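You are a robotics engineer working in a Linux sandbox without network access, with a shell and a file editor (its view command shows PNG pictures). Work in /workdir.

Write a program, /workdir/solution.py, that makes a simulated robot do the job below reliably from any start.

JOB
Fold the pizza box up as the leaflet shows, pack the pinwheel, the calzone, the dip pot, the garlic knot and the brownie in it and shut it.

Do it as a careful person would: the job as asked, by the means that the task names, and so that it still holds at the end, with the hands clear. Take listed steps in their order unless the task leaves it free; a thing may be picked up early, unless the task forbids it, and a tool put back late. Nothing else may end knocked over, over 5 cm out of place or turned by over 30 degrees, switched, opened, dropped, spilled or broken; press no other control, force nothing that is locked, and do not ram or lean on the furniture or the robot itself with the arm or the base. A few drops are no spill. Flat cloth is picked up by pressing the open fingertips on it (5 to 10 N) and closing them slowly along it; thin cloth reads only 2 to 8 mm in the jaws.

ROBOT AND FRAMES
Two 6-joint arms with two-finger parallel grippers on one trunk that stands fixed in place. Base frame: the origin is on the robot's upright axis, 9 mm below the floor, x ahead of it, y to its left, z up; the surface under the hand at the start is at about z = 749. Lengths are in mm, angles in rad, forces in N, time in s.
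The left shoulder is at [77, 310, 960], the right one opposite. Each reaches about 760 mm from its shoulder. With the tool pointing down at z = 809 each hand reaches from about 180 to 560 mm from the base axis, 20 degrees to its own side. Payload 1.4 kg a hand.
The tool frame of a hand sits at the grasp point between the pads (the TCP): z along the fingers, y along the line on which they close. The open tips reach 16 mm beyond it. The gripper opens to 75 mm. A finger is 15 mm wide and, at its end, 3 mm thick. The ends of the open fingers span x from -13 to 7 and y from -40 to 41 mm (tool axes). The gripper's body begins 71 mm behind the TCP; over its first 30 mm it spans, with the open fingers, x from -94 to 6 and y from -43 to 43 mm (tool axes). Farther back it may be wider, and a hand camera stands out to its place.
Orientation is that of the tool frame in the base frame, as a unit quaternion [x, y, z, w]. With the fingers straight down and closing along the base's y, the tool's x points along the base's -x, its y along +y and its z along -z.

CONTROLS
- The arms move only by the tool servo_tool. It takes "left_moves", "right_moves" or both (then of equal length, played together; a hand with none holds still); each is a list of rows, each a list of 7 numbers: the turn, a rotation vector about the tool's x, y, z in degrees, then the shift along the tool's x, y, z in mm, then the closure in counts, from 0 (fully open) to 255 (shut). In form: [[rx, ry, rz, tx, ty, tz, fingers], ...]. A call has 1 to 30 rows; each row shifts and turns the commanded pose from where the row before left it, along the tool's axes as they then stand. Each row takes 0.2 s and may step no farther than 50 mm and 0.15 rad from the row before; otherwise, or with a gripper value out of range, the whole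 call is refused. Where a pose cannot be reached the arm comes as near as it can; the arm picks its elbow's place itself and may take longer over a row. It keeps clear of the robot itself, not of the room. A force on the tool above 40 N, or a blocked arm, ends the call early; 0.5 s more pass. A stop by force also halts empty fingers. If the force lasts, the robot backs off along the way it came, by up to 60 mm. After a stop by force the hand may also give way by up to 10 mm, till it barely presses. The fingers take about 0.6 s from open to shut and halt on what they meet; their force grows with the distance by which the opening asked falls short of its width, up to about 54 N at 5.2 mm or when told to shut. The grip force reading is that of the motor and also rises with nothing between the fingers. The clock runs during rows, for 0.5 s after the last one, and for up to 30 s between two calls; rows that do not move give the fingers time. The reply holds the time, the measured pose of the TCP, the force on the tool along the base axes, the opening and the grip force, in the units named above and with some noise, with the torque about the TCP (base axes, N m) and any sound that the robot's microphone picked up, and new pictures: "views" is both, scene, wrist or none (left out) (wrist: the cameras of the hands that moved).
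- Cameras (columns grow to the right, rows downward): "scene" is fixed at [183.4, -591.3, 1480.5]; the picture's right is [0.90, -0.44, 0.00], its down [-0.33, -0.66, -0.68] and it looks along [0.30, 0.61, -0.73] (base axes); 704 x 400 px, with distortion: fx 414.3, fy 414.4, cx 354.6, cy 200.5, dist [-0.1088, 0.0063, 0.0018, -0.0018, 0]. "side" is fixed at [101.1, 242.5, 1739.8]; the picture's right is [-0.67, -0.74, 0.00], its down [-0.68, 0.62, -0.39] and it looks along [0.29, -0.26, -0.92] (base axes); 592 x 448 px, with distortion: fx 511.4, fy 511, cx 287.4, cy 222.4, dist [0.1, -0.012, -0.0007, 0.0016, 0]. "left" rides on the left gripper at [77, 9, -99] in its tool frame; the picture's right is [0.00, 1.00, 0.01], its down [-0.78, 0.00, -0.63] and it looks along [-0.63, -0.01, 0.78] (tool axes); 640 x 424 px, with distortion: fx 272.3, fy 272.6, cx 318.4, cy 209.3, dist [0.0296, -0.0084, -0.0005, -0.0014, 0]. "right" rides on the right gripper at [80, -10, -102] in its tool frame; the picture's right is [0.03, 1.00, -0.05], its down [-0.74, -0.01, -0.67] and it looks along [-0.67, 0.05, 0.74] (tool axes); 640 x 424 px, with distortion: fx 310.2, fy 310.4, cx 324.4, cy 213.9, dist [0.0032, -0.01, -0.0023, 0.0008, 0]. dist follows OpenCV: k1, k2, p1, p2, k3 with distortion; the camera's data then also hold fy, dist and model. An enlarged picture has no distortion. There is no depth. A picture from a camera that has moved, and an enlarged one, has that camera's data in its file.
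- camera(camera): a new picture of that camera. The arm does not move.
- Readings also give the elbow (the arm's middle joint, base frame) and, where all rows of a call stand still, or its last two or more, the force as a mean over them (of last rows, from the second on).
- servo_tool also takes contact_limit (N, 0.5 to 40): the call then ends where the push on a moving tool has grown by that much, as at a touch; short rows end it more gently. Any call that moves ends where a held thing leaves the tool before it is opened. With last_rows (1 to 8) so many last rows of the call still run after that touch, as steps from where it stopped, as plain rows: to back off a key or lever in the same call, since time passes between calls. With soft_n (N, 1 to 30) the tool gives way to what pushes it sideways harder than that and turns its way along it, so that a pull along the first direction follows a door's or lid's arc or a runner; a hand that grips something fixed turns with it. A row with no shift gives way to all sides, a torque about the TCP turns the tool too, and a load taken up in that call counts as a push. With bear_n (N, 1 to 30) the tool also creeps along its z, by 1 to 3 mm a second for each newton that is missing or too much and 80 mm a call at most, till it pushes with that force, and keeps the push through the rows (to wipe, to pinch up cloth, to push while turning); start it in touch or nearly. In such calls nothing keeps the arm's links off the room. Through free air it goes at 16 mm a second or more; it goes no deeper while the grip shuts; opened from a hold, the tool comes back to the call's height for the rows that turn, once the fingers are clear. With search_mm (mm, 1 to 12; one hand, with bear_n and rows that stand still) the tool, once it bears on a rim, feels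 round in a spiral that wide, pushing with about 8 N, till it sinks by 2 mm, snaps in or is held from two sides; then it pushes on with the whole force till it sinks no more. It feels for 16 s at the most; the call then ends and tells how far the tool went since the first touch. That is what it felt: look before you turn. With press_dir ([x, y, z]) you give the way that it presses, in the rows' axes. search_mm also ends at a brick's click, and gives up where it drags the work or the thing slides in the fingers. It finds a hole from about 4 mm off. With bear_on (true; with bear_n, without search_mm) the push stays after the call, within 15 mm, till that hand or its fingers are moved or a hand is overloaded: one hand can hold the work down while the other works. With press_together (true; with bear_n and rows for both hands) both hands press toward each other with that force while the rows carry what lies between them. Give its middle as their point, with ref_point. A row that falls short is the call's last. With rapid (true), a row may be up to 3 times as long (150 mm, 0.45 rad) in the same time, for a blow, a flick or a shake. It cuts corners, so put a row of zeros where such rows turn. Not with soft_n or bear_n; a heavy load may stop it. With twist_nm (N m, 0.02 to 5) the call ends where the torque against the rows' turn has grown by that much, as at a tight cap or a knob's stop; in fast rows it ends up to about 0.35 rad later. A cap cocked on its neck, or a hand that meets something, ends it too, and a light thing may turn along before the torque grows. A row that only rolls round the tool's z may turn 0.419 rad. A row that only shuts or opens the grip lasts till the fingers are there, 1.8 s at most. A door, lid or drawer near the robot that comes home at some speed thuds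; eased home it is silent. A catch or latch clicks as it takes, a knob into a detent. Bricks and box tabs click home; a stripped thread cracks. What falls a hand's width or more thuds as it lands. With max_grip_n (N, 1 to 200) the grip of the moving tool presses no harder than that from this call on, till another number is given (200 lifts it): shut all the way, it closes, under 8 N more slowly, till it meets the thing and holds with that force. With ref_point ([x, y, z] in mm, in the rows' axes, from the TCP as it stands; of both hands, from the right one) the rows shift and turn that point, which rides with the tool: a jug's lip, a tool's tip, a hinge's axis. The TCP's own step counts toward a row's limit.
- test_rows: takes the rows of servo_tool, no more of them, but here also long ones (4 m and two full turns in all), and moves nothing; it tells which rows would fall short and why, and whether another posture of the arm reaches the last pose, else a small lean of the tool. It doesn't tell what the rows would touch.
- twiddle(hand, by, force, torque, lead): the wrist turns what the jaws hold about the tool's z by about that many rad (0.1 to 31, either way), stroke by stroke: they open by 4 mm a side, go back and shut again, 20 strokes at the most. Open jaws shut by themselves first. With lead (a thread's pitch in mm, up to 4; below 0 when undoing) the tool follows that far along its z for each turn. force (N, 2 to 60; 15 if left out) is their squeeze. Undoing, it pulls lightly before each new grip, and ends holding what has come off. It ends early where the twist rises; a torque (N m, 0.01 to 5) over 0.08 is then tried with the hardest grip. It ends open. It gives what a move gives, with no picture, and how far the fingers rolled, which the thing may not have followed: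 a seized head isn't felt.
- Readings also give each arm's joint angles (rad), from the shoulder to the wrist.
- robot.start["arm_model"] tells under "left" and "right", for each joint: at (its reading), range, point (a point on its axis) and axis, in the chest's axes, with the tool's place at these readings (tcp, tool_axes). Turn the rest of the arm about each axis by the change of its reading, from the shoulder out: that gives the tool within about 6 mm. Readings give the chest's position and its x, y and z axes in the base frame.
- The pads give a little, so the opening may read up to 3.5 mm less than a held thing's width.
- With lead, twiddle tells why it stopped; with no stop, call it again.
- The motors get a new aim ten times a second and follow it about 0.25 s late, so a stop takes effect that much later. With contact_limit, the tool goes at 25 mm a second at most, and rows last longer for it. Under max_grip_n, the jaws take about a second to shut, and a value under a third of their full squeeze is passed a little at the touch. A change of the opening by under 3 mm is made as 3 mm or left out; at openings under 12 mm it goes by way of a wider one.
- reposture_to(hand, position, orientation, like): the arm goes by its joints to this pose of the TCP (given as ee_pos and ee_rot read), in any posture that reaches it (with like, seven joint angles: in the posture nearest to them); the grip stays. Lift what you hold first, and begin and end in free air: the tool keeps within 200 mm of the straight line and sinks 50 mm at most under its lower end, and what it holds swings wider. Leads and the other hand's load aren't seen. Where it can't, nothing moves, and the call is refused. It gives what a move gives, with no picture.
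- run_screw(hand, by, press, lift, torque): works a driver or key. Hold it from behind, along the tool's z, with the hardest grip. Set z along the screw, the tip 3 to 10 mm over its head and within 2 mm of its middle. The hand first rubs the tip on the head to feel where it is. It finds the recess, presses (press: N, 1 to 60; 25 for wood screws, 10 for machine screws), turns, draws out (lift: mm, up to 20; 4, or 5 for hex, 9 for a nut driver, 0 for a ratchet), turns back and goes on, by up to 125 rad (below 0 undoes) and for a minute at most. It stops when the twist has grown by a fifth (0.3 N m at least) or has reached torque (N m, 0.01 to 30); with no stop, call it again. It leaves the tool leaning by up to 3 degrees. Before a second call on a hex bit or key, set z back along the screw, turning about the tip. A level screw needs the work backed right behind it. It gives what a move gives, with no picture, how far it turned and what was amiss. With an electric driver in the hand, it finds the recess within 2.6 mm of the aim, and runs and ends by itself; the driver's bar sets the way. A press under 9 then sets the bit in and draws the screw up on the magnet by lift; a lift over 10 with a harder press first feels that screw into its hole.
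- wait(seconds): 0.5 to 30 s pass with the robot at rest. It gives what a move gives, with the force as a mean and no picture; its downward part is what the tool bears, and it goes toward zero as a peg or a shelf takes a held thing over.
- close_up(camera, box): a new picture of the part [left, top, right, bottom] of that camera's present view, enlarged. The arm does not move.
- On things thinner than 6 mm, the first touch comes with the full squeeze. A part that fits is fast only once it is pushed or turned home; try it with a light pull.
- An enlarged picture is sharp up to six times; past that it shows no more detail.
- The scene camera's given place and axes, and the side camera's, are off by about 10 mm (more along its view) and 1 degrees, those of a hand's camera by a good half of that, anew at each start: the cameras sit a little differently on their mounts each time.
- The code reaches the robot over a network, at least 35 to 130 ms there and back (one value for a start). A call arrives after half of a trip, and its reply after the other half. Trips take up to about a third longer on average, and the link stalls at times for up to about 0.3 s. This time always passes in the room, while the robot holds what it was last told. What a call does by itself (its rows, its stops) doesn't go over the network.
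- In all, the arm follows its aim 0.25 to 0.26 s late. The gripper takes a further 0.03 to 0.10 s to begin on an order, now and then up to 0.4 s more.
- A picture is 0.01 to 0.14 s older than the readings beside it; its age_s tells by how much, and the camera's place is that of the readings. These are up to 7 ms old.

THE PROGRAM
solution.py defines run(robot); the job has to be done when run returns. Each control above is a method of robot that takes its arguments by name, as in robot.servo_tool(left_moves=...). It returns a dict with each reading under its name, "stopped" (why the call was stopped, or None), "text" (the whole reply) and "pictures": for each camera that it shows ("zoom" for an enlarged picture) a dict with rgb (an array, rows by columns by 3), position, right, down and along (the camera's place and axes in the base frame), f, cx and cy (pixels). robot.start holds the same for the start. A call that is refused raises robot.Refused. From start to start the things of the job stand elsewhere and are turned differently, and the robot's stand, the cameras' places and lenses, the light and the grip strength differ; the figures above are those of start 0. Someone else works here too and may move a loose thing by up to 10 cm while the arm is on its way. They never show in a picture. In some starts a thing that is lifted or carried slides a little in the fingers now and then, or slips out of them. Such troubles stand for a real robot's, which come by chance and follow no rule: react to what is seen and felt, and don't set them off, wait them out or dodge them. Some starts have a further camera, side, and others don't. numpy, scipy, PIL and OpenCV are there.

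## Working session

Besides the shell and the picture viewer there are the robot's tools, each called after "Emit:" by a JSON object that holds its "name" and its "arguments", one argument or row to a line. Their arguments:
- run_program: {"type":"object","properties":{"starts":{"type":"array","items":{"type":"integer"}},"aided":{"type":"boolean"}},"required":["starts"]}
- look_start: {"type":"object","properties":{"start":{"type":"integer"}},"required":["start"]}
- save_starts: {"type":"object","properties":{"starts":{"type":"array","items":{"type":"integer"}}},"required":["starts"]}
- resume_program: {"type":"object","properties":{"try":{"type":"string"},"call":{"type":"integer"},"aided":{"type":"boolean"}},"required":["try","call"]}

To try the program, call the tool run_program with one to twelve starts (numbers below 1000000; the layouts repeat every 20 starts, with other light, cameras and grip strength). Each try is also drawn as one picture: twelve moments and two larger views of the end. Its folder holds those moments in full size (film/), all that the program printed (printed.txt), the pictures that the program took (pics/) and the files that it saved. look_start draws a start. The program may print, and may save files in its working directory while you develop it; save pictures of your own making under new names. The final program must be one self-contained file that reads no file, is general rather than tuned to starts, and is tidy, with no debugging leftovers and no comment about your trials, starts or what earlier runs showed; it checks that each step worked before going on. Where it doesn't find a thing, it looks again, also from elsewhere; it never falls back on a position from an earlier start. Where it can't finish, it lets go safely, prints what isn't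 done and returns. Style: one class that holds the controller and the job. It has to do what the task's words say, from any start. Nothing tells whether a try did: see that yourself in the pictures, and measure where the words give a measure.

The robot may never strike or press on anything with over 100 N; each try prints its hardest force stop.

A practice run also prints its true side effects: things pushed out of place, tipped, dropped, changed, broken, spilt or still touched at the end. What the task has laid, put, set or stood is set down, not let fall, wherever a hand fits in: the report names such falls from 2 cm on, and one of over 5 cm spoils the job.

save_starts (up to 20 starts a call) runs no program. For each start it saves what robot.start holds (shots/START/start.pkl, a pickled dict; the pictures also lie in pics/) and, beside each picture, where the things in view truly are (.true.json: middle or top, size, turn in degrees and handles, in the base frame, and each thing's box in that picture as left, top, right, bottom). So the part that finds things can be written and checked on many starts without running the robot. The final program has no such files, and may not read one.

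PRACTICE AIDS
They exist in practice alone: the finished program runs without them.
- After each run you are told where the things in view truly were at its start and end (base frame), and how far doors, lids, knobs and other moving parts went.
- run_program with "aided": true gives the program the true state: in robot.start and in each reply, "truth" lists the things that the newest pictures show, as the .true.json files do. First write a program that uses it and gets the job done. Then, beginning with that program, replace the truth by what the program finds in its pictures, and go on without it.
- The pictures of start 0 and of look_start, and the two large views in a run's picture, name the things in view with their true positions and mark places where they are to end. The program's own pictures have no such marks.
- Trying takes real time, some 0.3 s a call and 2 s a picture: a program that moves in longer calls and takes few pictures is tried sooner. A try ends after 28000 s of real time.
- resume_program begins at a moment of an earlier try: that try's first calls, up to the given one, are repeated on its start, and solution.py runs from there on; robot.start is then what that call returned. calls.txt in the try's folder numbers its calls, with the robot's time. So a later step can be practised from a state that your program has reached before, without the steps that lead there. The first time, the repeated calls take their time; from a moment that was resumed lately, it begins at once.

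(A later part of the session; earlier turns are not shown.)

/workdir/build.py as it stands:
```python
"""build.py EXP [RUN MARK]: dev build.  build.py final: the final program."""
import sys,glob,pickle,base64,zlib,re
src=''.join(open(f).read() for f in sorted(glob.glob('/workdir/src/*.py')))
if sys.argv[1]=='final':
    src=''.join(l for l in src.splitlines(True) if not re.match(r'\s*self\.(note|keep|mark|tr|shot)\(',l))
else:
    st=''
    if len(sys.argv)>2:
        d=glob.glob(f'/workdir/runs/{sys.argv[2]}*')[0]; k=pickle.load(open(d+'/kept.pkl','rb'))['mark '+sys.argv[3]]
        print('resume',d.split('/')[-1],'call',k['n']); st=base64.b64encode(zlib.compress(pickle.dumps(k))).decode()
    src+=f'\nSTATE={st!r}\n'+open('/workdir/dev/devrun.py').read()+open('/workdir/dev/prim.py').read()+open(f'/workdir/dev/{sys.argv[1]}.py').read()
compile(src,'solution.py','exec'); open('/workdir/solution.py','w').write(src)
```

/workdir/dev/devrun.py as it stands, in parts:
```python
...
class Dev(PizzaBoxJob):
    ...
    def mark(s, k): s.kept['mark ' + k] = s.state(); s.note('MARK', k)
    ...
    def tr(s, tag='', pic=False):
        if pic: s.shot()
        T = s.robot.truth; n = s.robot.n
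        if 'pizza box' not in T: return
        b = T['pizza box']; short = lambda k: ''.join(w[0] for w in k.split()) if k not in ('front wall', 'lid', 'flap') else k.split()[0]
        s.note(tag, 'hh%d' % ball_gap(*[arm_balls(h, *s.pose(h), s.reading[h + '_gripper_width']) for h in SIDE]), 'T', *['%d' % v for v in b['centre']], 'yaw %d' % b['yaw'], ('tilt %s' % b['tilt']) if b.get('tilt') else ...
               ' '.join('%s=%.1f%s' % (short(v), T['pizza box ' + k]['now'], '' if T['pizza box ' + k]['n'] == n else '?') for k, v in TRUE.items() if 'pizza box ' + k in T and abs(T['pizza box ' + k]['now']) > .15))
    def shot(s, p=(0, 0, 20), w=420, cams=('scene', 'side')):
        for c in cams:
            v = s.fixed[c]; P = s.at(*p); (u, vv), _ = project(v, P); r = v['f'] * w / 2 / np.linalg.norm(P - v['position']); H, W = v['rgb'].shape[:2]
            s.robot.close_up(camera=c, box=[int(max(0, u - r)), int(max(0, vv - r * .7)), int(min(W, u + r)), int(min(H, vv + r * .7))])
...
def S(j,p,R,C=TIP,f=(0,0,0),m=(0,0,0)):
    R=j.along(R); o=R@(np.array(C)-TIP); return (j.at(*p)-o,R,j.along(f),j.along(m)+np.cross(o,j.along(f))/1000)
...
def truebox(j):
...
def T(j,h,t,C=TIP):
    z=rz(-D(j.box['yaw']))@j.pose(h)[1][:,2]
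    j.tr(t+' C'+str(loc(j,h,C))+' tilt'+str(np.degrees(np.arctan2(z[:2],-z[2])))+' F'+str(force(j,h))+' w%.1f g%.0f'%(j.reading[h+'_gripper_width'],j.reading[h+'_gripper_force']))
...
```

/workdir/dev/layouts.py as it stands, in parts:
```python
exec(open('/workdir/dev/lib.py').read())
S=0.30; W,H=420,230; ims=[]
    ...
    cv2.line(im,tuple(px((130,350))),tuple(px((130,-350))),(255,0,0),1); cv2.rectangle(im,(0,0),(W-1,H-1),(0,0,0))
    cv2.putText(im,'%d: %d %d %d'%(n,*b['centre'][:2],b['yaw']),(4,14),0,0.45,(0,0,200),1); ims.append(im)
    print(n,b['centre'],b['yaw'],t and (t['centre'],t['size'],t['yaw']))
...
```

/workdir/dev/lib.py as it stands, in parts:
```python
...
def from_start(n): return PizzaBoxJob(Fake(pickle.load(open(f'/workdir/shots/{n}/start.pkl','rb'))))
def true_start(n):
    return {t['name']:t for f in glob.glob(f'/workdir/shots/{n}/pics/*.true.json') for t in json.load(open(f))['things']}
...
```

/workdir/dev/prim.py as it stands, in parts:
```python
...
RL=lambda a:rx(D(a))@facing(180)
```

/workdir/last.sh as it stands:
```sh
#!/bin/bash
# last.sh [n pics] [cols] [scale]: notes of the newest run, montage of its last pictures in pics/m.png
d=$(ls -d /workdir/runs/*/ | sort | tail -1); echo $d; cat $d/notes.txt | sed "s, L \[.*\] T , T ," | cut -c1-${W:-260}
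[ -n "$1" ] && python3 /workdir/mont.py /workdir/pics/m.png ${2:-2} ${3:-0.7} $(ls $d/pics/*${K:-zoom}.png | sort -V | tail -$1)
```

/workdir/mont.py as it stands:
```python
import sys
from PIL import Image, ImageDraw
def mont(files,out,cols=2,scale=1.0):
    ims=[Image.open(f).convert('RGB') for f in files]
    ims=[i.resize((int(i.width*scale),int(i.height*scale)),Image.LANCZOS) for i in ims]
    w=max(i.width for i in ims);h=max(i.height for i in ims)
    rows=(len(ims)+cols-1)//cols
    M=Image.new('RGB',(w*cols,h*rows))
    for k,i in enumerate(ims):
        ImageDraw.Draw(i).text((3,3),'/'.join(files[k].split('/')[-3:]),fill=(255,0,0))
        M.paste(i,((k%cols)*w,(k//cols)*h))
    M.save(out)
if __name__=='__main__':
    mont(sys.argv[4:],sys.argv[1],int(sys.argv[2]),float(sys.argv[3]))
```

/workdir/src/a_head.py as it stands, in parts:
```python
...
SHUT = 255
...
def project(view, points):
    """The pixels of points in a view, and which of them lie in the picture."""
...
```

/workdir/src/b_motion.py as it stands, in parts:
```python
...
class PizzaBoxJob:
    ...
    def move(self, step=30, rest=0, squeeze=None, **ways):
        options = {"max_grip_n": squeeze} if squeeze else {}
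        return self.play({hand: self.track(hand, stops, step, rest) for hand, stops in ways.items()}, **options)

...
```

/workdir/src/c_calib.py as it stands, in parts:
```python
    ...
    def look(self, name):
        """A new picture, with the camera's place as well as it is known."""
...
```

View /workdir/pics/m.png

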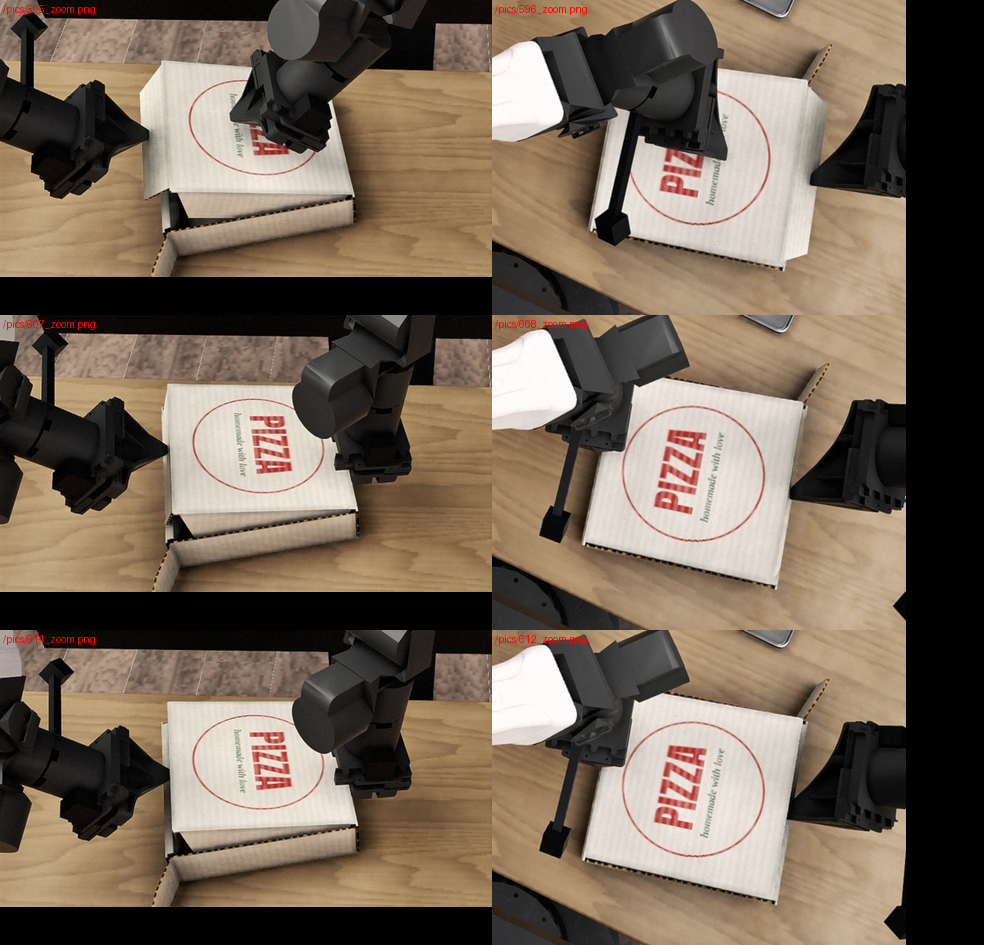

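```bash
cd /workdir && cat > dev/x3.py <<'EOF'
def experiment(j):
    h='left'; r='right'
    j.move(step=5,rest=2,right=[S(j,(-5,-92,62),RL(40))],left=[S(j,(0,112,35),RL(-10))]); j.look('scene'); T(j,r,'eased'); truebox(j)
    j.move(step=20,rest=1,left=[S(j,(0,125,60),RL(-10)),S(j,(0,110,100),RL(-30)),S(j,(0,-20,100),RL(-35))]); T(j,h,'above')
    j.move(step=6,rest=1,left=[S(j,(0,-20,74),RL(-35))]); T(j,h,'on')
    j.move(step=15,right=[S(j,(0,-130,80),RL(40)),S(j,(0,-200,120),RL(40))]); T(j,h,'right off'); j.mark('on')
    for z,f in ((64,1),(55,2),(53,5),(53,10)):
        j.move(step=5,rest=1,left=[S(j,(0,-22,z),RL(-35),f=(0,0,-f))]); T(j,h,'press')
    j.shot((0,0,60),350); j.mark('home')
    j.move(step=10,left=[S(j,(0,-22,56),RL(-35)),S(j,(0,-22,100),RL(-35)),S(j,(0,150,200),RL(-35))]); j.look('scene'); T(j,h,'off')
    j.robot.wait(seconds=10); j.shot((0,0,60),350); j.tr()
EOF
python3 build.py x3 042 tucked
```

```text
resume 042_start7 call 544
```

Emit:
{"name": "resume_program", "arguments": {
  "try": "042_start7",
  "call": 544,
  "aided": true
}}

```text
start 7: the program ran to its end; ended at 735 s after 25 calls; force stops 0; side effects: none; picture: runs/043_start7/film.png
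truly, at the start (base frame, mm): pizza box middle [386.0, -83.0, 740.0], turned 7.0 degrees; pinwheel middle [600.0, 184.0, 751.0], turned -176.0 degrees; pizza box inside top [386.0, -82.0, 741.0], turned 7.0 degrees; calzone middle [612.0, 118.0, 755.0], turned 172.0 degrees; dip pot middle [587.0, -102.0, 753.0], turned -140.0 degrees; garlic knot middle [599.0, -34.0, 755.0], turned -100.0 degrees; brownie middle [594.0, 47.0, 754.0], turned 64.0 degrees; pizza box left side middle [265.0, -99.0, 740.0], turned to 0.0 degrees (shut 90.0, open 0.0); pizza box left front ear middle [281.0, -225.0, 740.0], turned to -0.0 degrees (shut 90.0, open 0.0); pizza box lid middle [355.0, 164.0, 740.0], turned to 0.0 degrees (shut 90.0, open 0.0); pizza box left lid wing middle [243.0, 153.0, 740.0], turned to 0.0 degrees (shut 90.0, open 0.0); pizza box front wall middle [402.0, -210.0, 740.0], turned to -0.0 degrees (shut 90.0, open 0.0); pizza box back wall middle [370.0, 43.0, 740.0], turned to -0.0 degrees (shut 90.0, open 0.0); pizza box wall top middle [406.0, -238.0, 740.0], turned to -0.0 degrees (shut 90.0, open 0.0); pizza box left back ear middle [249.0, 27.0, 740.0], turned to 0.0 degrees (shut 90.0, open 0.0); pizza box inner wall middle [409.0, -267.0, 740.0], turned to 0.0 degrees (shut 90.0, open 0.0)
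truly, at the end (base frame, mm): pizza box middle [358.0, -135.0, 740.0], turned 12.0 degrees; pinwheel middle [601.0, 184.0, 751.0], turned -176.0 degrees; pizza box inside top [358.0, -134.0, 741.0], turned 12.0 degrees; calzone middle [613.0, 118.0, 755.0], turned 173.0 degrees; dip pot middle [589.0, -102.0, 753.0], turned -140.0 degrees; garlic knot middle [601.0, -34.0, 755.0], turned -99.0 degrees; brownie middle [595.0, 47.0, 754.0], turned 64.0 degrees; pizza box wall top middle [379.0, -232.0, 791.0], turned to 78.1 degrees (shut 90.0, open 0.0); pizza box front wall middle [380.0, -235.0, 765.0], turned to 89.5 degrees (shut 90.0, open 0.0); pizza box inner wall middle [378.0, -228.0, 767.0], turned to 100.9 degrees (shut 90.0, open 0.0); pizza box lid flap middle [377.0, -223.0, 763.0], turned to 85.4 degrees (shut 90.0, open 0.0); pizza box left front ear middle [314.0, -246.0, 765.0], turned to 89.6 degrees (shut 90.0, open 0.0); pizza box right front ear middle [502.0, -216.0, 765.0], turned to -68.3 degrees (shut 90.0, open 0.0); pizza box back wall middle [336.0, -35.0, 765.0], turned to 87.6 degrees (shut 90.0, open 0.0); pizza box right back ear middle [404.0, -25.0, 765.0], turned to 89.7 degrees (shut 90.0, open 0.0); pizza box left back ear middle [271.0, -54.0, 765.0], turned to 89.5 degrees (shut 90.0, open 0.0)
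truly, parts that move: pizza box left side turns from 90 (shut) to 0 (open) degrees: 0 at the start, 0 to 90.3 on the way, 90.2 at the end; pizza box left front ear turns from 90 (shut) to 0 (open) degrees: -0 at the start, -0 to 89.6 on the way, 89.6 at the end; pizza box lid turns from 90 (shut) to 0 (open) degrees: 0 at the start, 0 to 94.3 on the way, 94.3 at the end; pizza box left lid wing turns from 90 (shut) to 0 (open) degrees: 0 at the start, 0 to 88.3 on the way, 88.3 at the end; pizza box front wall turns from 90 (shut) to 0 (open) degrees: -0 at the start, -0 to 89.5 on the way, 89.5 at the end; pizza box back wall turns from 90 (shut) to 0 (open) degrees: -0 at the start, -0 to 90.5 on the way, 87.6 at the end; pizza box wall top turns from 90 (shut) to 0 (open) degrees: -0 at the start, -0 to 78.1 on the way, 78.1 at the end; pizza box left back ear turns from 90 (shut) to 0 (open) degrees: 0 at the start, 0 to 90 on the way, 89.5 at the end
```

```bash
cd /workdir && ./last.sh 4 2 0.8
```

```text
/workdir/runs/043_start7/
[547 702s] eased C[ -9.3 -90.6  60.9] tilt[-0.9 40.4] F[ 0.5 -0.7 -1. ] w0.0 g38 hh186 T 360 -137 740 yaw 12   ffe=-67.0 nbe=89.4 fbe=89.3 front=89.5 wt=78.1 iw=100.9 bw=86.6 lid=82.9 flap=91.0
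[549 706s] above C[  9.5 -16.8 100.1] tilt[  2.  -35.1] F[-1.2 -1.8 -3. ] w0.0 g37 hh84 T 360 -137 740 yaw 12   fs=88.6 ffe=-67.0 nbe=89.4? fbe=89.3? front=89.5 wt=78.1 iw=100.9 bw=86.6? lid=82.9 nw=88.3 fw=89.2 flap=91.0
[551 708s] on C[  8.6 -17.   77.3] tilt[  1.9 -35.3] F[-1.6 -3.1 -2.3] w0.0 g37 hh76 T 360 -137 740 yaw 12   ns=90.3 fs=88.6 ffe=-67.0? nbe=89.4? fbe=89.3? front=89.5 wt=78.1 iw=100.9 bw=86.6? lid=83.0 nw=88.3 fw=89.2 flap=91.0
[553 710s] right off C[  8.6 -17.3  77.4] tilt[  2.  -35.4] F[-1.6 -2.8 -2.1] w0.0 g37 hh185 T 360 -137 740 yaw 12   ns=90.3 fs=88.6 ffe=-67.0? nbe=89.4? fbe=89.3? front=89.5 wt=78.1 iw=100.9 bw=86.6? lid=83.0 nw=88.3 fw=89.2 flap=91.0
[553 710s] MARK on
[555 712s] press C[  9.8 -21.2  69.5] tilt[  2.1 -36. ] F[-1.6 -2.6 -2.7] w0.0 g37 hh182 T 361 -138 740 yaw 12   ns=90.3 fs=88.6 ffe=-67.0? nbe=89.4? fbe=89.3? front=89.5 wt=78.1 iw=100.9 bw=86.6? lid=86.3 nw=88.3 fw=89.2 flap=90.7
[557 714s] press C[  9.5 -21.6  60. ] tilt[  1.8 -36. ] F[-1.6 -2.5 -3.9] w0.0 g37 hh184 T 361 -138 740 yaw 12   ns=90.3 fs=89.0 ffe=-67.0? nbe=89.4? fbe=89.3? front=89.5 wt=78.1 iw=100.9 bw=86.6? lid=90.2 nw=88.3 fw=89.2 flap=88.9
[559 716s] press C[  6.9 -18.2  49.5] tilt[  0.9 -34.8] F[-1.9 -0.9 -5.8] w0.0 g37 hh191 T 358 -136 740 yaw 12   ns=90.2 fs=89.6 ffe=-67.0? nbe=89.4? fbe=89.3? front=89.5 wt=78.1 iw=100.9 bw=86.6? lid=94.3 nw=88.3 fw=89.2 flap=85.4
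[561 717s] press C[  7.2 -17.3  49.5] tilt[  1.  -34.5] F[-1.8  0.8 -7.1] w0.0 g37 hh192 T 358 -136 740 yaw 12   ns=90.2 fs=89.6 ffe=-67.0? nbe=89.4? fbe=89.3? front=89.5 wt=78.1 iw=100.9 bw=86.6? lid=94.3 nw=88.3 fw=89.2 flap=85.4
[563 717s] MARK home
[566 724s] off C[  0.9 149.1 200.9] tilt[  2.1 -35.4] F[-1.5  5.1  5.7] w0.0 g37 hh354 T 358 -135 740 yaw 12   ns=90.2? fs=89.6? nfe=89.6 ffe=-68.3 nbe=89.5 fbe=89.7 front=89.5 wt=78.1 iw=100.9 bw=87.6 lid=94.3? nw=88.3? fw=89.2? flap=85.4
[569 724s]  hh354 T 358 -135 740 yaw 12   ns=90.2? fs=89.6? nfe=89.6 ffe=-68.3 nbe=89.5 fbe=89.7 front=89.5 wt=78.1 iw=100.9 bw=87.6 lid=94.3? nw=88.3? fw=89.2? flap=85.4
```

View /workdir/pics/m.png

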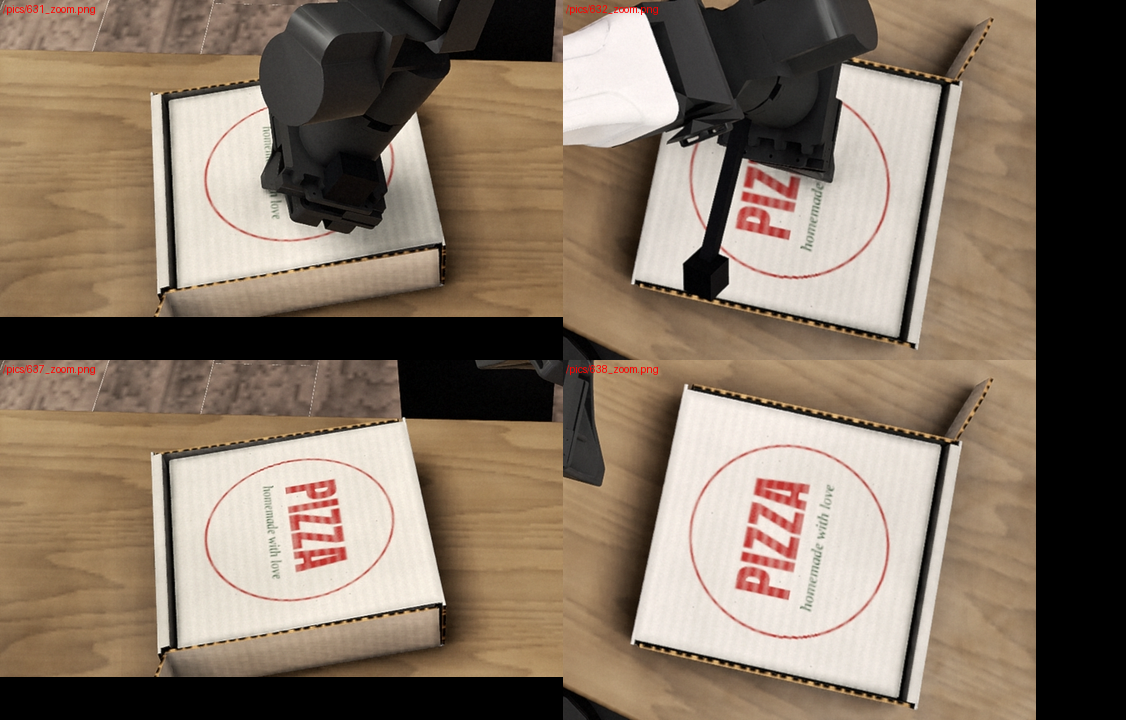

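```bash
cd /workdir
cp dev/x3.py dev/old_press.py
cat > dev/plan20.py <<'EOF'
exec(open('/workdir/dev/lib.py').read())
S=0.36; W,H=500,270; ims=[]
for n in range(20):
    T={**true_start(n+20),**true_start(n)}; b=T['pizza box']; j=from_start(n)
    px=lambda p:np.int32([(W/2-(p[1]-0)*S),H-(p[0]-50)*S])
    u,v=np.meshgrid(np.arange(W),np.arange(H)); G=np.stack([(H-v)/S+50,(W/2-u)/S,np.full(u.shape,b['centre'][2])],-1)
    im=np.zeros((H,W,3),np.uint8)
    for c in ('scene','side'):
        p,ins=project(j.fixed[c],G); o=cv2.remap(j.fixed[c]['rgb'][:,:,::-1].copy(),np.float32(p),None,1)
        use=ins&((o.max(2)>70)|(im.max(2)<70)); im[use]=o[use]
    for y in (300,-300): cv2.circle(im,tuple(px((60,y))),5,(255,0,0),-1)
    for x in (162,300,400,500): cv2.line(im,tuple(px((x,30))),tuple(px((x,-30))),(255,0,0),1)
    cv2.putText(im,'%d: %d %d %d'%(n,*b['centre'][:2],b['yaw']),(4,14),0,0.5,(0,0,255),2); ims.append(im)
cv2.imwrite('/workdir/pics/m.png',np.vstack([np.hstack(ims[i:i+4]) for i in range(0,20,4)]))
EOF
python3 dev/plan20.py; python3 dev/layouts.py > /tmp/l.txt; cp pics/m.png pics/m1.png; python3 dev/plan20.py; cat /tmp/l.txt | head -3
```

```text
0 [368.0, -115.0, 750.0] 14.0 None
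1 [339.0, -169.0, 741.0] 5.0 None
2 [340.0, 48.0, 750.0] 16.0 None
```

View /workdir/pics/m.png

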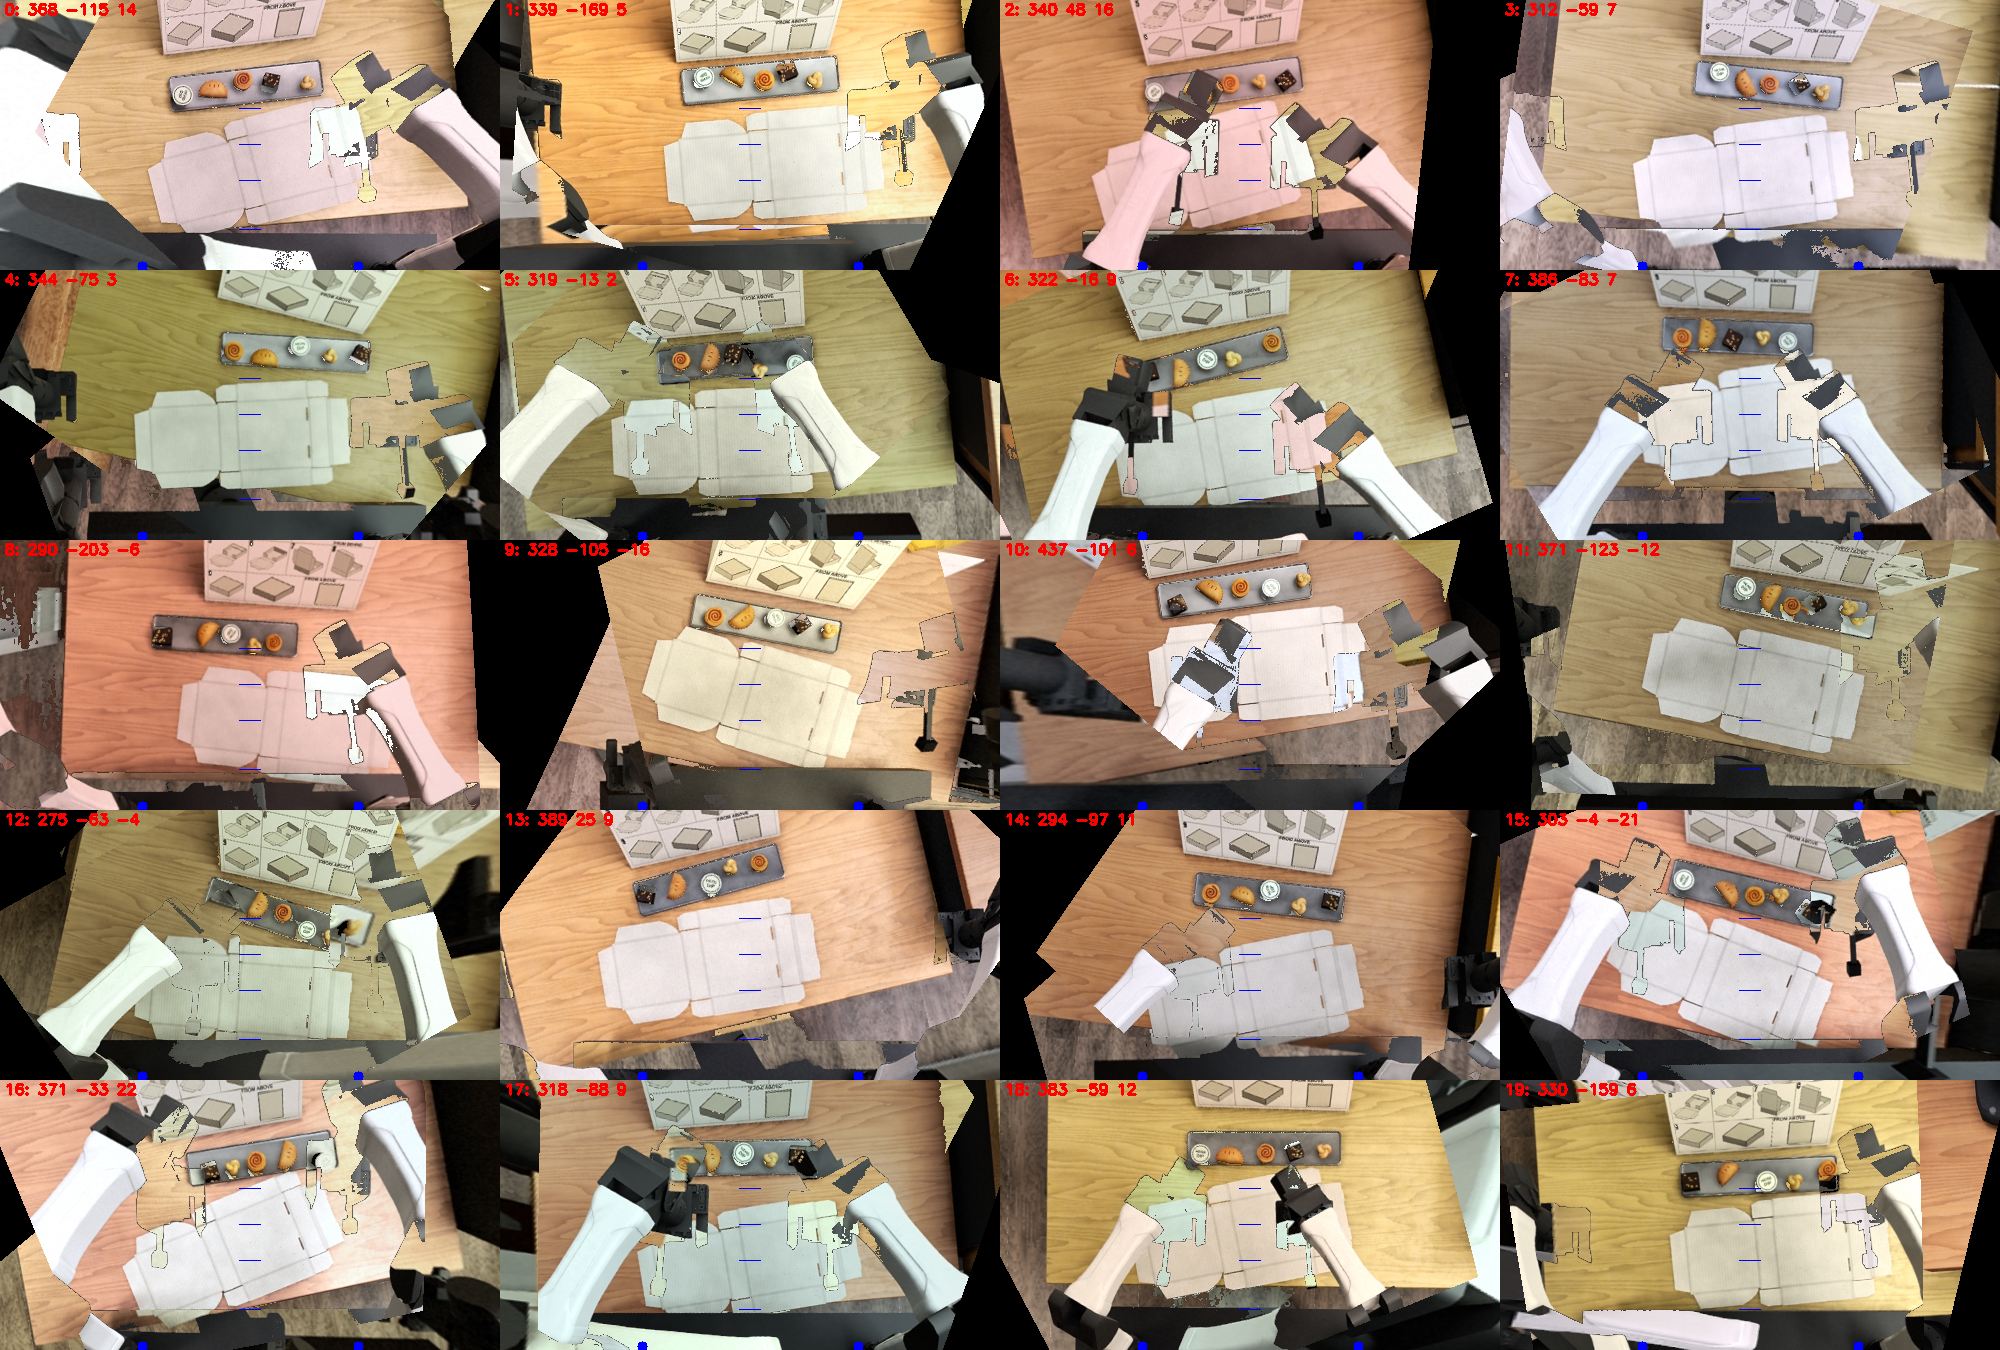

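```bash
cd /workdir && cat dev/x1.py dev/x2.py dev/x4.py; ls runs; ls runs/022*; for r in 022 023 024 025 026 027 028 029 030 031; do ls runs/$r*/ | tr '\n' ' '; echo; done | head -3
```

```text
def experiment(j):
    if not STATE: j.calibrate(); j.mark('cal')
    j.grip={'left':SHUT,'right':0}
    RL=j.along(rx(np.radians(-42))@facing(180,0,0)); RR=j.along(ry(np.radians(6))@facing(270,-25)); F=RR[:,1]*37.5*np.sign(RR[0,1])
    j.swing(left=(j.at(0,30,60),RL),right=(j.at(152,-60,60)-F,RR),rest=2); j.tr('above')
    j.move(step=10,rest=2,left=[(j.at(0,30,10),RL)],right=[(j.at(152,-60,10)-F,RR)]); j.tr('low')
    j.move(step=5,rest=2,left=[(j.at(0,30,3),RL),(j.at(0,30,3),RL,-2*UP)],right=[(j.at(152,-60,3)-F,RR),(j.at(152,-60,3)-F,RR,-1*UP)]); j.tr('touch')
    j.move(step=5,rest=2,left=[(j.at(0,30,3),RL,-18*UP)]); j.tr('press'); j.mark('press')
    j.note(j.reading['left_contact_force'],j.reading['right_contact_force'])
    for f in (2,3,4,5,6):
        j.move(step=3,rest=2,right=[(j.at(147.3,-60,3)-F,RR,j.along([-f,0,-1]))]); j.tr('push %d'%f)
    j.look('right')
    for a in np.radians([5,10,20,30,45,60]):
        d=np.array([np.cos(a),0,np.sin(a)])
        j.move(step=3,rest=1,right=[(j.at(*([96.5,-60,3]+50.8*d))-F,RR,j.along(-4*d))]); j.tr('arc %d'%np.degrees(a))
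    j.shot((100,-70,30),300); j.look('right'); j.mark('up')
def force(j,h):
    q=j.joints(h); tip,_,P,A=chain(h,q); J=np.cross(A,tip-P)/1000; w=1/(FRICTION*STIFFNESS)
    return rz(-np.radians(j.box['yaw']))@np.linalg.lstsq(J*w[:,None],-(j.lag(h)+j.bias[h])*STIFFNESS*w,rcond=None)[0]
def experiment(j):
    RR=j.along(ry(np.radians(10))@facing(270,-20)); F=RR[:,1]*37.5*np.sign(RR[0,1])
    for f in (4,7,9):
        j.move(step=3,rest=1,right=[(j.at(147.3,-60,2)-F,RR,j.along([-f,0,-2]))]); j.tr('push %d'%f); j.note(force(j,'right'),j.reading['right_contact_force'])
    for aa in ([10,20],[30,40],[50,60],[70,80]):
        w=[]
        for a in np.radians(aa):
            d=np.array([np.cos(a),0,np.sin(a)]); w.append((j.at(*([96.5,-60,2]+50.8*d))-F,RR,j.along(-8*d+1.5*np.cross(d,[0,1,0]))))
        j.move(step=5,rest=0,right=w); j.tr('arc %d'%np.degrees(a)); j.note(force(j,'right'),j.reading['right_contact_force'])
    j.shot((100,-70,30),300); j.look('right'); j.mark('up')
import re
def rows_of(start,poses):
    out=[]; p0,r0=start
    for p1,r1 in poses:
        out.append([*map(float,np.degrees(turn_of(r0.T@r1))),*map(float,r0.T@(p1-r1@TIP-p0)+TIP),0]); p0,r0=p1,r1
    return out
def experiment(j):
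    rng=np.random.default_rng(1); D=[]; t0=time.time()
    def probe(h,p,R,d,other=None):
        poses=[(p+d*k,R) for k in range(29)]
        poses=[(p*[1,1,0]+[0,0,950],R)]+poses
        k={h+'_moves':rows_of(j.command[h],poses)}
        if other: k[OTHER[h]+'_moves']=rows_of(j.command[OTHER[h]],[other]*30)
        t=j.robot.r.test_rows(**k)['text']; D.append((h,p,R,d,other,t)); return t
    n=0
    while n<120:
        p=np.array([280,rng.uniform(-420,120),rng.uniform(745,900) if n%3==0 else 750.]); R=facing(rng.uniform(60,330),rng.uniform(-35,35),rng.uniform(-40,40))
        if min(slack(inverse('right',p-[x,0,0],R)) for x in (0,60,130))<0.03 or slack(inverse('right',p*[1,1,0]+[0,0,950],R))<0.03: continue
        t=probe('right',p,R,np.array([-6.,0,0])); n+=1
        if n<5: j.note(t)
    j.note(time.time()-t0); n=0
    while n<250:
        pl=np.array([rng.uniform(250,450),rng.uniform(-80,80),750.]); Rl=rx(-rng.uniform(0,.8))@facing(rng.uniform(30,270),rng.uniform(-20,20),rng.uniform(-15,15))
        p=pl+[rng.uniform(-130,130),-260,rng.uniform(0,60)]; R=rx(rng.uniform(-.2,.6))@facing(rng.uniform(90,330),rng.uniform(-20,20),rng.uniform(-15,15))
        if min(slack(inverse('right',p+[0,x,0],R)) for x in (0,200))<0.03 or slack(inverse('left',pl,Rl))<.03 or slack(inverse('right',p*[1,1,0]+[0,0,950],R))<0.03: continue
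        t=probe('right',p,R,np.array([0,8.,0]),(pl,Rl)); n+=1
        if n<5: j.note(t)
    j.keep('D',D); j.note(time.time()-t0)
002_start0
004_start7
005_start7
006_start7
007_start7
008_start4
009_start4
010_start4
011_start4
012_start4
013_start4
014_start4
015_start7
016_start7
017_start7
018_start7
019_start7
020_start7
021_start7
022_start7
023_start7
024_start7
025_start7
026_start7
027_start7
028_start7
029_start7
030_start7
031_start7
032_start7
033_start7
034_start7
035_start7
036_start7
037_start7
038_start7
039_start7
040_start7
041_start7
042_start7
043_start7
calls.txt
film
film.png
kept.pkl
log.pkl
notes.txt
pics
printed.txt
solution.py
calls.txt film film.png kept.pkl log.pkl notes.txt pics printed.txt solution.py 
calls.txt film film.png kept.pkl log.pkl notes.txt pics printed.txt solution.py 
calls.txt film film.png kept.pkl log.pkl notes.txt pics printed.txt solution.py 
```

```bash
cd /workdir && for r in 019 020 021 022 028 030 031; do echo "== $r"; sed -n '/^def experiment/,$p' runs/$r*/solution.py | cut -c1-330; done; echo; cut -c1-150 runs/019*/notes.txt | head -30; cut -c1-200 runs/031*/notes.txt
```

```text
== 019
def experiment(j):
    truebox(j); HL=(*j.pose('left'),-22*UP)
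    push(j,'right',ry(D(-6))@facing(270,-20),(7,37.5,16),(-96.5,-20,0),(-1,0,0),55,155,holder=HL); j.mark('near'); truebox(j)
    pinch(j,'right',270,(96.5,-70,0),(1,0,0),50.8); truebox(j); j.mark('pinched')
    push(j,'right',ry(D(0))@facing(270,-20),(7,-37.5,16),(96.5,-25,0),(1,0,0),j.box['far side'],155,holder=HL); j.shot(); j.mark('sides')
== 020
def experiment(j):
    truebox(j); HL=(*j.pose('left'),-22*UP)
    pinch(j,'right',270,(96.5,-70,0),(1,0,0),50.8); truebox(j); j.mark('pinched')
    if j.box['far side']<5: return
    push(j,'right',ry(D(0))@facing(270,-20),(7,-37.5,16),(96.5,-25,0),(1,0,0),j.box['far side'],138,holder=HL); j.shot(); j.mark('sides')
    ear(j,'right','far front ear',150); ear(j,'right','near front ear',165); j.mark('front ears'); j.shot()
== 021
def experiment(j):
    rel(j,'left',(0,0,30)); truebox(j); hold(j,'left',(-50,0,3),rx(D(-42))@facing(180),20)
    truebox(j); HL=(*j.pose('left'),-20*UP)
    push(j,'right',ry(D(0))@facing(270,-20),(7,-37.5,16),(96.5,-35,0),(1,0,0),j.box['far side'],136,holder=HL); j.mark('sides')
    ear(j,'right','far front ear',165); j.mark('front ears')
    rel(j,'left',(0,20,90)); j.park('left'); truebox(j); hold(j,'right',(-20,-30,3),rx(D(15))@facing(180),15)
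    ear(j,'left','near back ear',170); ear(j,'left','far back ear',170); j.shot(); j.mark('ears')
== 022
def experiment(j):
    rel(j,'left',(0,0,30)); truebox(j); hold(j,'left',(-50,0,3),rx(D(-42))@facing(180),20)
    truebox(j); HL=(*j.pose('left'),-20*UP)
    push(j,'right',ry(D(0))@facing(270,-20),(7,-37.5,16),(96.5,-35,0),(1,0,0),j.box['far side'],136,holder=HL); j.mark('sides')
    ear(j,'right','far front ear',165); j.mark('front ears')
    rel(j,'left',(0,20,90)); j.park('left'); truebox(j); hold(j,'right',(-20,-55,3),rx(D(25))@facing(180),15)
    ear(j,'left','near back ear',170,first=30); ear(j,'left','far back ear',170); j.shot(); j.mark('ears')
== 028
def experiment(j):
    h='right'; C=(1.5,39,16); R=rx(D(10))@facing(180)
    H2=np.array([0,-94.6,52.6])
    for a in (225,240,255):
        R=rx(D((255-a)/3))@facing(180)
        j.move(step=8,right=[S(j,H2+34*yz(a)-3*yz(a+90),R,C,4*yz(a+90))]); T(j,h,'roll %d'%a,C)
    j.mark('down')
    for w in (60,45,30,20,13):
        j.grip[h]=int(255*(1-w/75)); j.move(step=8,rest=1,right=[S(j,(0,-98,18),R)]); T(j,h,'w %d'%w)
    j.grip[h]=SHUT; j.move(step=8,rest=8,squeeze=20,right=[S(j,(0,-98,18),R)]); T(j,h,'shut')
    j.grip[h]=100; j.move(step=12,squeeze=200,right=[S(j,(0,-98,18),R)]*3+[S(j,(0,-98,100),R)]); T(j,h,'off')
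    j.shot((0,-100,30),300); j.mark('lock')
== 030
def experiment(j):
    h='right'; R=facing(180)
    for w in (50,30):
        j.grip[h]=int(255*(1-w/75)); j.move(step=8,rest=1,right=[S(j,(0,-95,12),R)]); T(j,h,'w %d'%w)
    j.grip[h]=SHUT
    for a in (0,5,10,15,20,25):
        j.move(step=8,rest=1,right=[S(j,(0,-96,12),rx(D(a))@R)]); T(j,h,'lean %d'%a)
    j.grip[h]=100; j.move(step=12,squeeze=200,right=[S(j,(0,-98,12),R)]*3); T(j,h,'open')
    j.mark('lock')
== 031
def experiment(j):
    h='right'; R=facing(180)
    j.move(step=8,rest=1,right=[S(j,(0,-108,14),R)]); T(j,h,'low')
    j.grip[h]=SHUT
    for a in (0,0,-5,-10,-15,0):
        j.move(step=8,rest=1,right=[S(j,(0,-98,12),rx(D(a))@R)]); T(j,h,'lean %d'%a)
    j.grip[h]=100; j.move(step=12,squeeze=200,right=[S(j,(0,-98,12),R)]*3); T(j,h,'open')
    j.mark('lock')

[140 222s] push C[-123.5  -17.1   29.4] e[-3.3 -2.9 -1.1] F[ 0.2 -0.3 -0.5] w74.7 L [ 5.7 18.3 -2.4] R [-86.6 -12.1  36.5] T 386 -83 740 yaw 7   ns=55
[142 224s] push C[-115.5  -17.4   34.6] e[-2.9 -2.6 -1.2] F[ 0.8 -0.5  0.4] w74.7 L [ 6.5 19.1 -4. ] R [-78.6 -12.4  41.9] T 386 -83 740 yaw 7   ns=66
[144 225s] push C[-105.8  -18.    38.3] e[-3.4 -2.  -1.5] F[ 1.9 -0.6 -0. ] w74.7 L [ 6.  19.4 -2.4] R [-69.  -12.9  45.6] T 386 -83 740 yaw 7   ns=77
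[146 226s] push C[-93.9 -18.2  39.5] e[-5.6 -1.8 -1.3] F[ 3.3 -0.7 -0.4] w75.0 L [ 3.8 20.9 -6.9] R [-57.1 -13.1  47.1] T 386 -83 740 yaw 7   ns=92.4
[148 227s] push C[-83.5 -18.6  38.3] e[-8.5 -1.4 -0.3] F[ 5.  -0.9 -0.7] w75.0 L [ 5.1 19.4 -2.4] R [-46.7 -13.6  46. ] T 386 -83 740 yaw 7   ns=107.2
[150 228s] push C[-77.9 -18.9  36.4] e[-7.1 -1.1  0.1] F[ 5.1 -1.  -1.5] w75.0 L [ 3.1 20.9 -7.4] R [-41.1 -14.   44.2] T 386 -83 740 yaw 7   ns=115.5
[152 229s] push C[-73.4 -18.9  34. ] e[-5.1 -1.1 -0.4] F[ 4.7 -1.2 -2.9] w75.0 L [ 5.8 19.3 -2.3] R [-36.5 -13.7  41.4] T 386 -83 740 yaw 7   ns=123.8
[154 230s] push C[-68.7 -18.7  29.7] e[-4.  -1.3 -0.2] F[ 3.8 -1.3 -4.4] w75.0 L [ 3.3 21.1 -7.8] R [-31.7 -13.9  36.9] T 386 -83 740 yaw 7   ns=133.2
[156 232s] push C[-66.4 -18.8  26.9] e[-1.3 -1.2 -2.5] F[ 3.  -1.2 -7.5] w75.0 L [ 6.6 19.5 -2.1] R [-29.4 -13.9  33.7] T 386 -83 740 yaw 7   ns=137.7
[158 233s] push C[-65.1 -18.7  23.4] e[ 1.3 -1.3 -5. ] F[  2.2  -0.8 -12.2] w74.7 L [ 5.  20.7 -6.6] R [-28.1 -13.7  30.2] T 386 -83 740 yaw 7   ns=14
[160 234s] push C[-63.9 -18.7  21.3] e[ 0.1 -1.3 -2.9] F[  2.5  -0.7 -13.7] w74.7 L [ 6.6 19.4 -2.4] R [-26.9 -13.8  28.1] T 386 -83 740 yaw 7   ns=14
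[164 238s] off C[-69.6 -13.5  82.7] tilt[ 7.3 20.7] F[-2.8 -1.8  7. ] w74.7 g0 L [ 6.5 19.4 -2.3] R [-69.6 -13.5  82.7] T 386 -83 740 yaw 7   ns=81.3 
[164 238s] MARK near
[168 244s] down C[147.8 -68.2   1.6] tilt[-4.7 -0.2] F[ 0.7 -0.6 -7.6] w74.4 g0 L [ 6.7 19.7 -2.3] R [110.5 -68.4   5.6] T 386 -83 740 yaw 7   ns=81.3
[170 246s] press C[147.1 -66.8  -1.4] tilt[-1.5 -0. ] F[  1.6   0.  -18. ] w74.1 g0 L [ 6.9 19.7 -2.5] R [109.7 -67.    0.6] T 386 -83 740 yaw 7   ns=
[172 248s] shut C[122.2 -67.4  -1.5] tilt[-0.5 -0.4] F[  0.5  -0.2 -24.6] w43.5 g8 L [ 6.9 19.7 -2.5] R [122.2 -67.4  -1.5] T 386 -83 740 yaw 7   ns=8
[174 251s] up C[ 65.4 -68.7 -15.6] tilt[35.1  3.3] F[-12.5   0.   -1.4] w0.0 g16 L [ 4.2 21.9 -2.2] R [ 82.8 -68.9  -2.1] T 381 -82 740 yaw 5   ns=81.
[176 254s] off C[107.9 -63.3  80.3] tilt[22.6  1. ] F[-0.4 -0.7 -4. ] w75.0 g0 L [ 2.4 23.3 -2. ] R [107.9 -63.3  80.3] T 377 -80 740 yaw 4   ns=81.1 
[176 254s] MARK pinched
[182 259s] push C[143.4 -26.4   1.6] e[ 3.9  1.4 -1.6] F[-3.3  0.3 -1. ] w75.0 L [11.8 18.6 -4.6] R [105.9 -21.5   4.9] T 377 -80 740 yaw 4   ns=81.1 
[184 260s] push C[143.  -25.5   0.9] e[ 3.5  0.5 -0.9] F[-2.8  0.4 -1.9] w75.0 L [11.8 18.4 -1.7] R [105.6 -20.7   4.1] T 377 -80 740 yaw 4   ns=81.1 
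[186 262s] push C[135.4 -28.8   1.8] e[8.1 3.8 4.9] F[-2.5  0.6 -1.8] w75.0 L [11.2 18.6 -4.9] R [ 98.  -23.7   5.4] T 377 -81 740 yaw 4   ns=81.1 nfe
[188 263s] push C[122.1 -29.7   3.3] e[16.5  4.7 12.8] F[-1.5  0.7  0.2] w75.0 L [10.7 18.2 -1.4] R [ 84.8 -24.8   8.5] T 377 -81 740 yaw 4   ns=81.1 
[190 265s] push C[130.4 -26.9  24.2] e[ 1.3  1.9 -0.1] F[-0.5  0.9  0.8] w75.0 L [10.7 19.3 -5.2] R [ 93.  -21.9  27.3] T 377 -81 740 yaw 4   ns=81.1 
[192 266s] push C[127.6 -22.4  36.2] e[-4.1 -2.6 -5.7] F[-0.2  0.8  0.8] w75.0 L [11.7 18.5 -1. ] R [ 90.  -17.8  38.4] T 377 -81 740 yaw 4   ns=81.1 
[194 267s] push C[111.5 -24.   32. ] e[ 2.5 -1.   3.2] F[-1.1  0.6  1.2] w75.0 L [10.1 19.6 -6. ] R [ 74.  -19.3  35.2] T 377 -81 740 yaw 4   ns=81.1 
[196 268s] push C[ 92.3 -27.7  31.7] e[11.4  2.7  6.1] F[-1.5  0.6  1.1] w75.0 L [12.6 17.2 -0.1] R [ 55.  -22.8  36. ] T 377 -81 740 yaw 4   ns=81.1 
[198 270s] push C[ 73.1 -30.3  28.4] e[21.4  5.3  9.9] F[-1.9  0.7  0.8] w75.0 L [12.5 20.3 -4.5] R [ 36.  -25.3  33.9] T 377 -81 740 yaw 4   ns=81.1 
[200 271s] push C[ 60.4 -35.7  24.2] e[26.5 10.7 12.9] F[-1.5  1.3  0.4] w75.0 L [14.4 18.2 -0.9] R [ 23.4 -30.5  30.6] T 377 -81 740 yaw 4   ns=81.1 
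[202 273s] push C[ 61.6 -29.2  23.3] e[18.2  4.2 11. ] F[-0.8  1.2  0.2] w75.0 L [10.  19.5 -5.2] R [ 24.4 -24.4  28.3] T 377 -81 740 yaw 4   ns=81.1 
[379 508s] low C[  2.6 -98.1  18. ] tilt[-0.1  1.8] F[ 0.9 -1.  -6. ] w75.0 g0 hh55 T 383 -73 740 yaw 8   ns=90.1 fs=84.7 ffe=-64.7 nbe=86.7 fbe=85.4 front=89.6 wt=97.1 iw=39.0
[381 509s] lean 0 C[  4.3 -91.5  16.5] tilt[0.7 1.8] F[ -0.6  -0.4 -10.9] w20.7 g50 hh48 T 383 -73 740 yaw 8   ns=90.0 fs=84.7 ffe=-63.8 nbe=86.7 fbe=85.4 front=88.8 wt=93.0 iw=68.2
[383 510s] lean 0 C[  3.7 -91.6  16.7] tilt[0.5 2. ] F[-1.8 -1.1 -9. ] w18.6 g50 hh49 T 383 -73 740 yaw 8   ns=90.0 fs=84.7 ffe=-63.4 nbe=86.7 fbe=85.4 front=88.7 wt=86.2 iw=78.1
[385 512s] lean -5 C[  4.7 -97.2  18.3] tilt[ 0.  -2.7] F[-0.8 -0.4 -5.1] w8.7 g50 hh43 T 383 -72 740 yaw 8   ns=90.0 fs=84.4 ffe=-65.8 nbe=86.7 fbe=85.4 front=90.5 wt=69.7 iw=110.4
[387 513s] lean -10 C[  6.2 -96.2  18.7] tilt[-0.  -5.6] F[-0.8 -0.6 -3.8] w9.9 g50 hh37 T 384 -71 740 yaw 8   ns=90.1 fs=83.9 ffe=-62.5 nbe=86.7 fbe=85.4 front=90.6 wt=74.1 iw=106.1
[389 513s] !! None [heard: click, click]
[389 514s] lean -15 C[  9.4 -95.3  19.1] tilt[ 0.2 -9.6] F[-0.8 -0.4 -1.3] w12.3 g50 hh30 T 385 -69 740 yaw 9   ns=90.2 fs=82.1 ffe=-57.8 nbe=86.7 fbe=85.4 front=90.6 wt=81.2 iw=99.3 bw=0.3
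[391 516s] lean 0 C[  7.8 -95.9  18.6] tilt[ 1.9 -0. ] F[-0.1  0.5 -2. ] w8.7 g50 hh50 T 384 -70 741 yaw 9 tilt 1  ns=90.4 fs=82.1 ffe=-59.7 nbe=86.7 fbe=85.4 front=89.7 wt=77.7 iw=102.7 bw=0.2
[393 518s] open C[ -5.1 -95.9   8.9] tilt[-0.6 -0. ] F[-1.4 -0.1 -2.2] w45.6 g0 hh48 T 384 -70 740 yaw 9   ns=90.3 fs=82.1 ffe=-57.0 nbe=86.7 fbe=85.4 front=89.6 wt=77.6 iw=101.4
[393 518s] MARK lock
```

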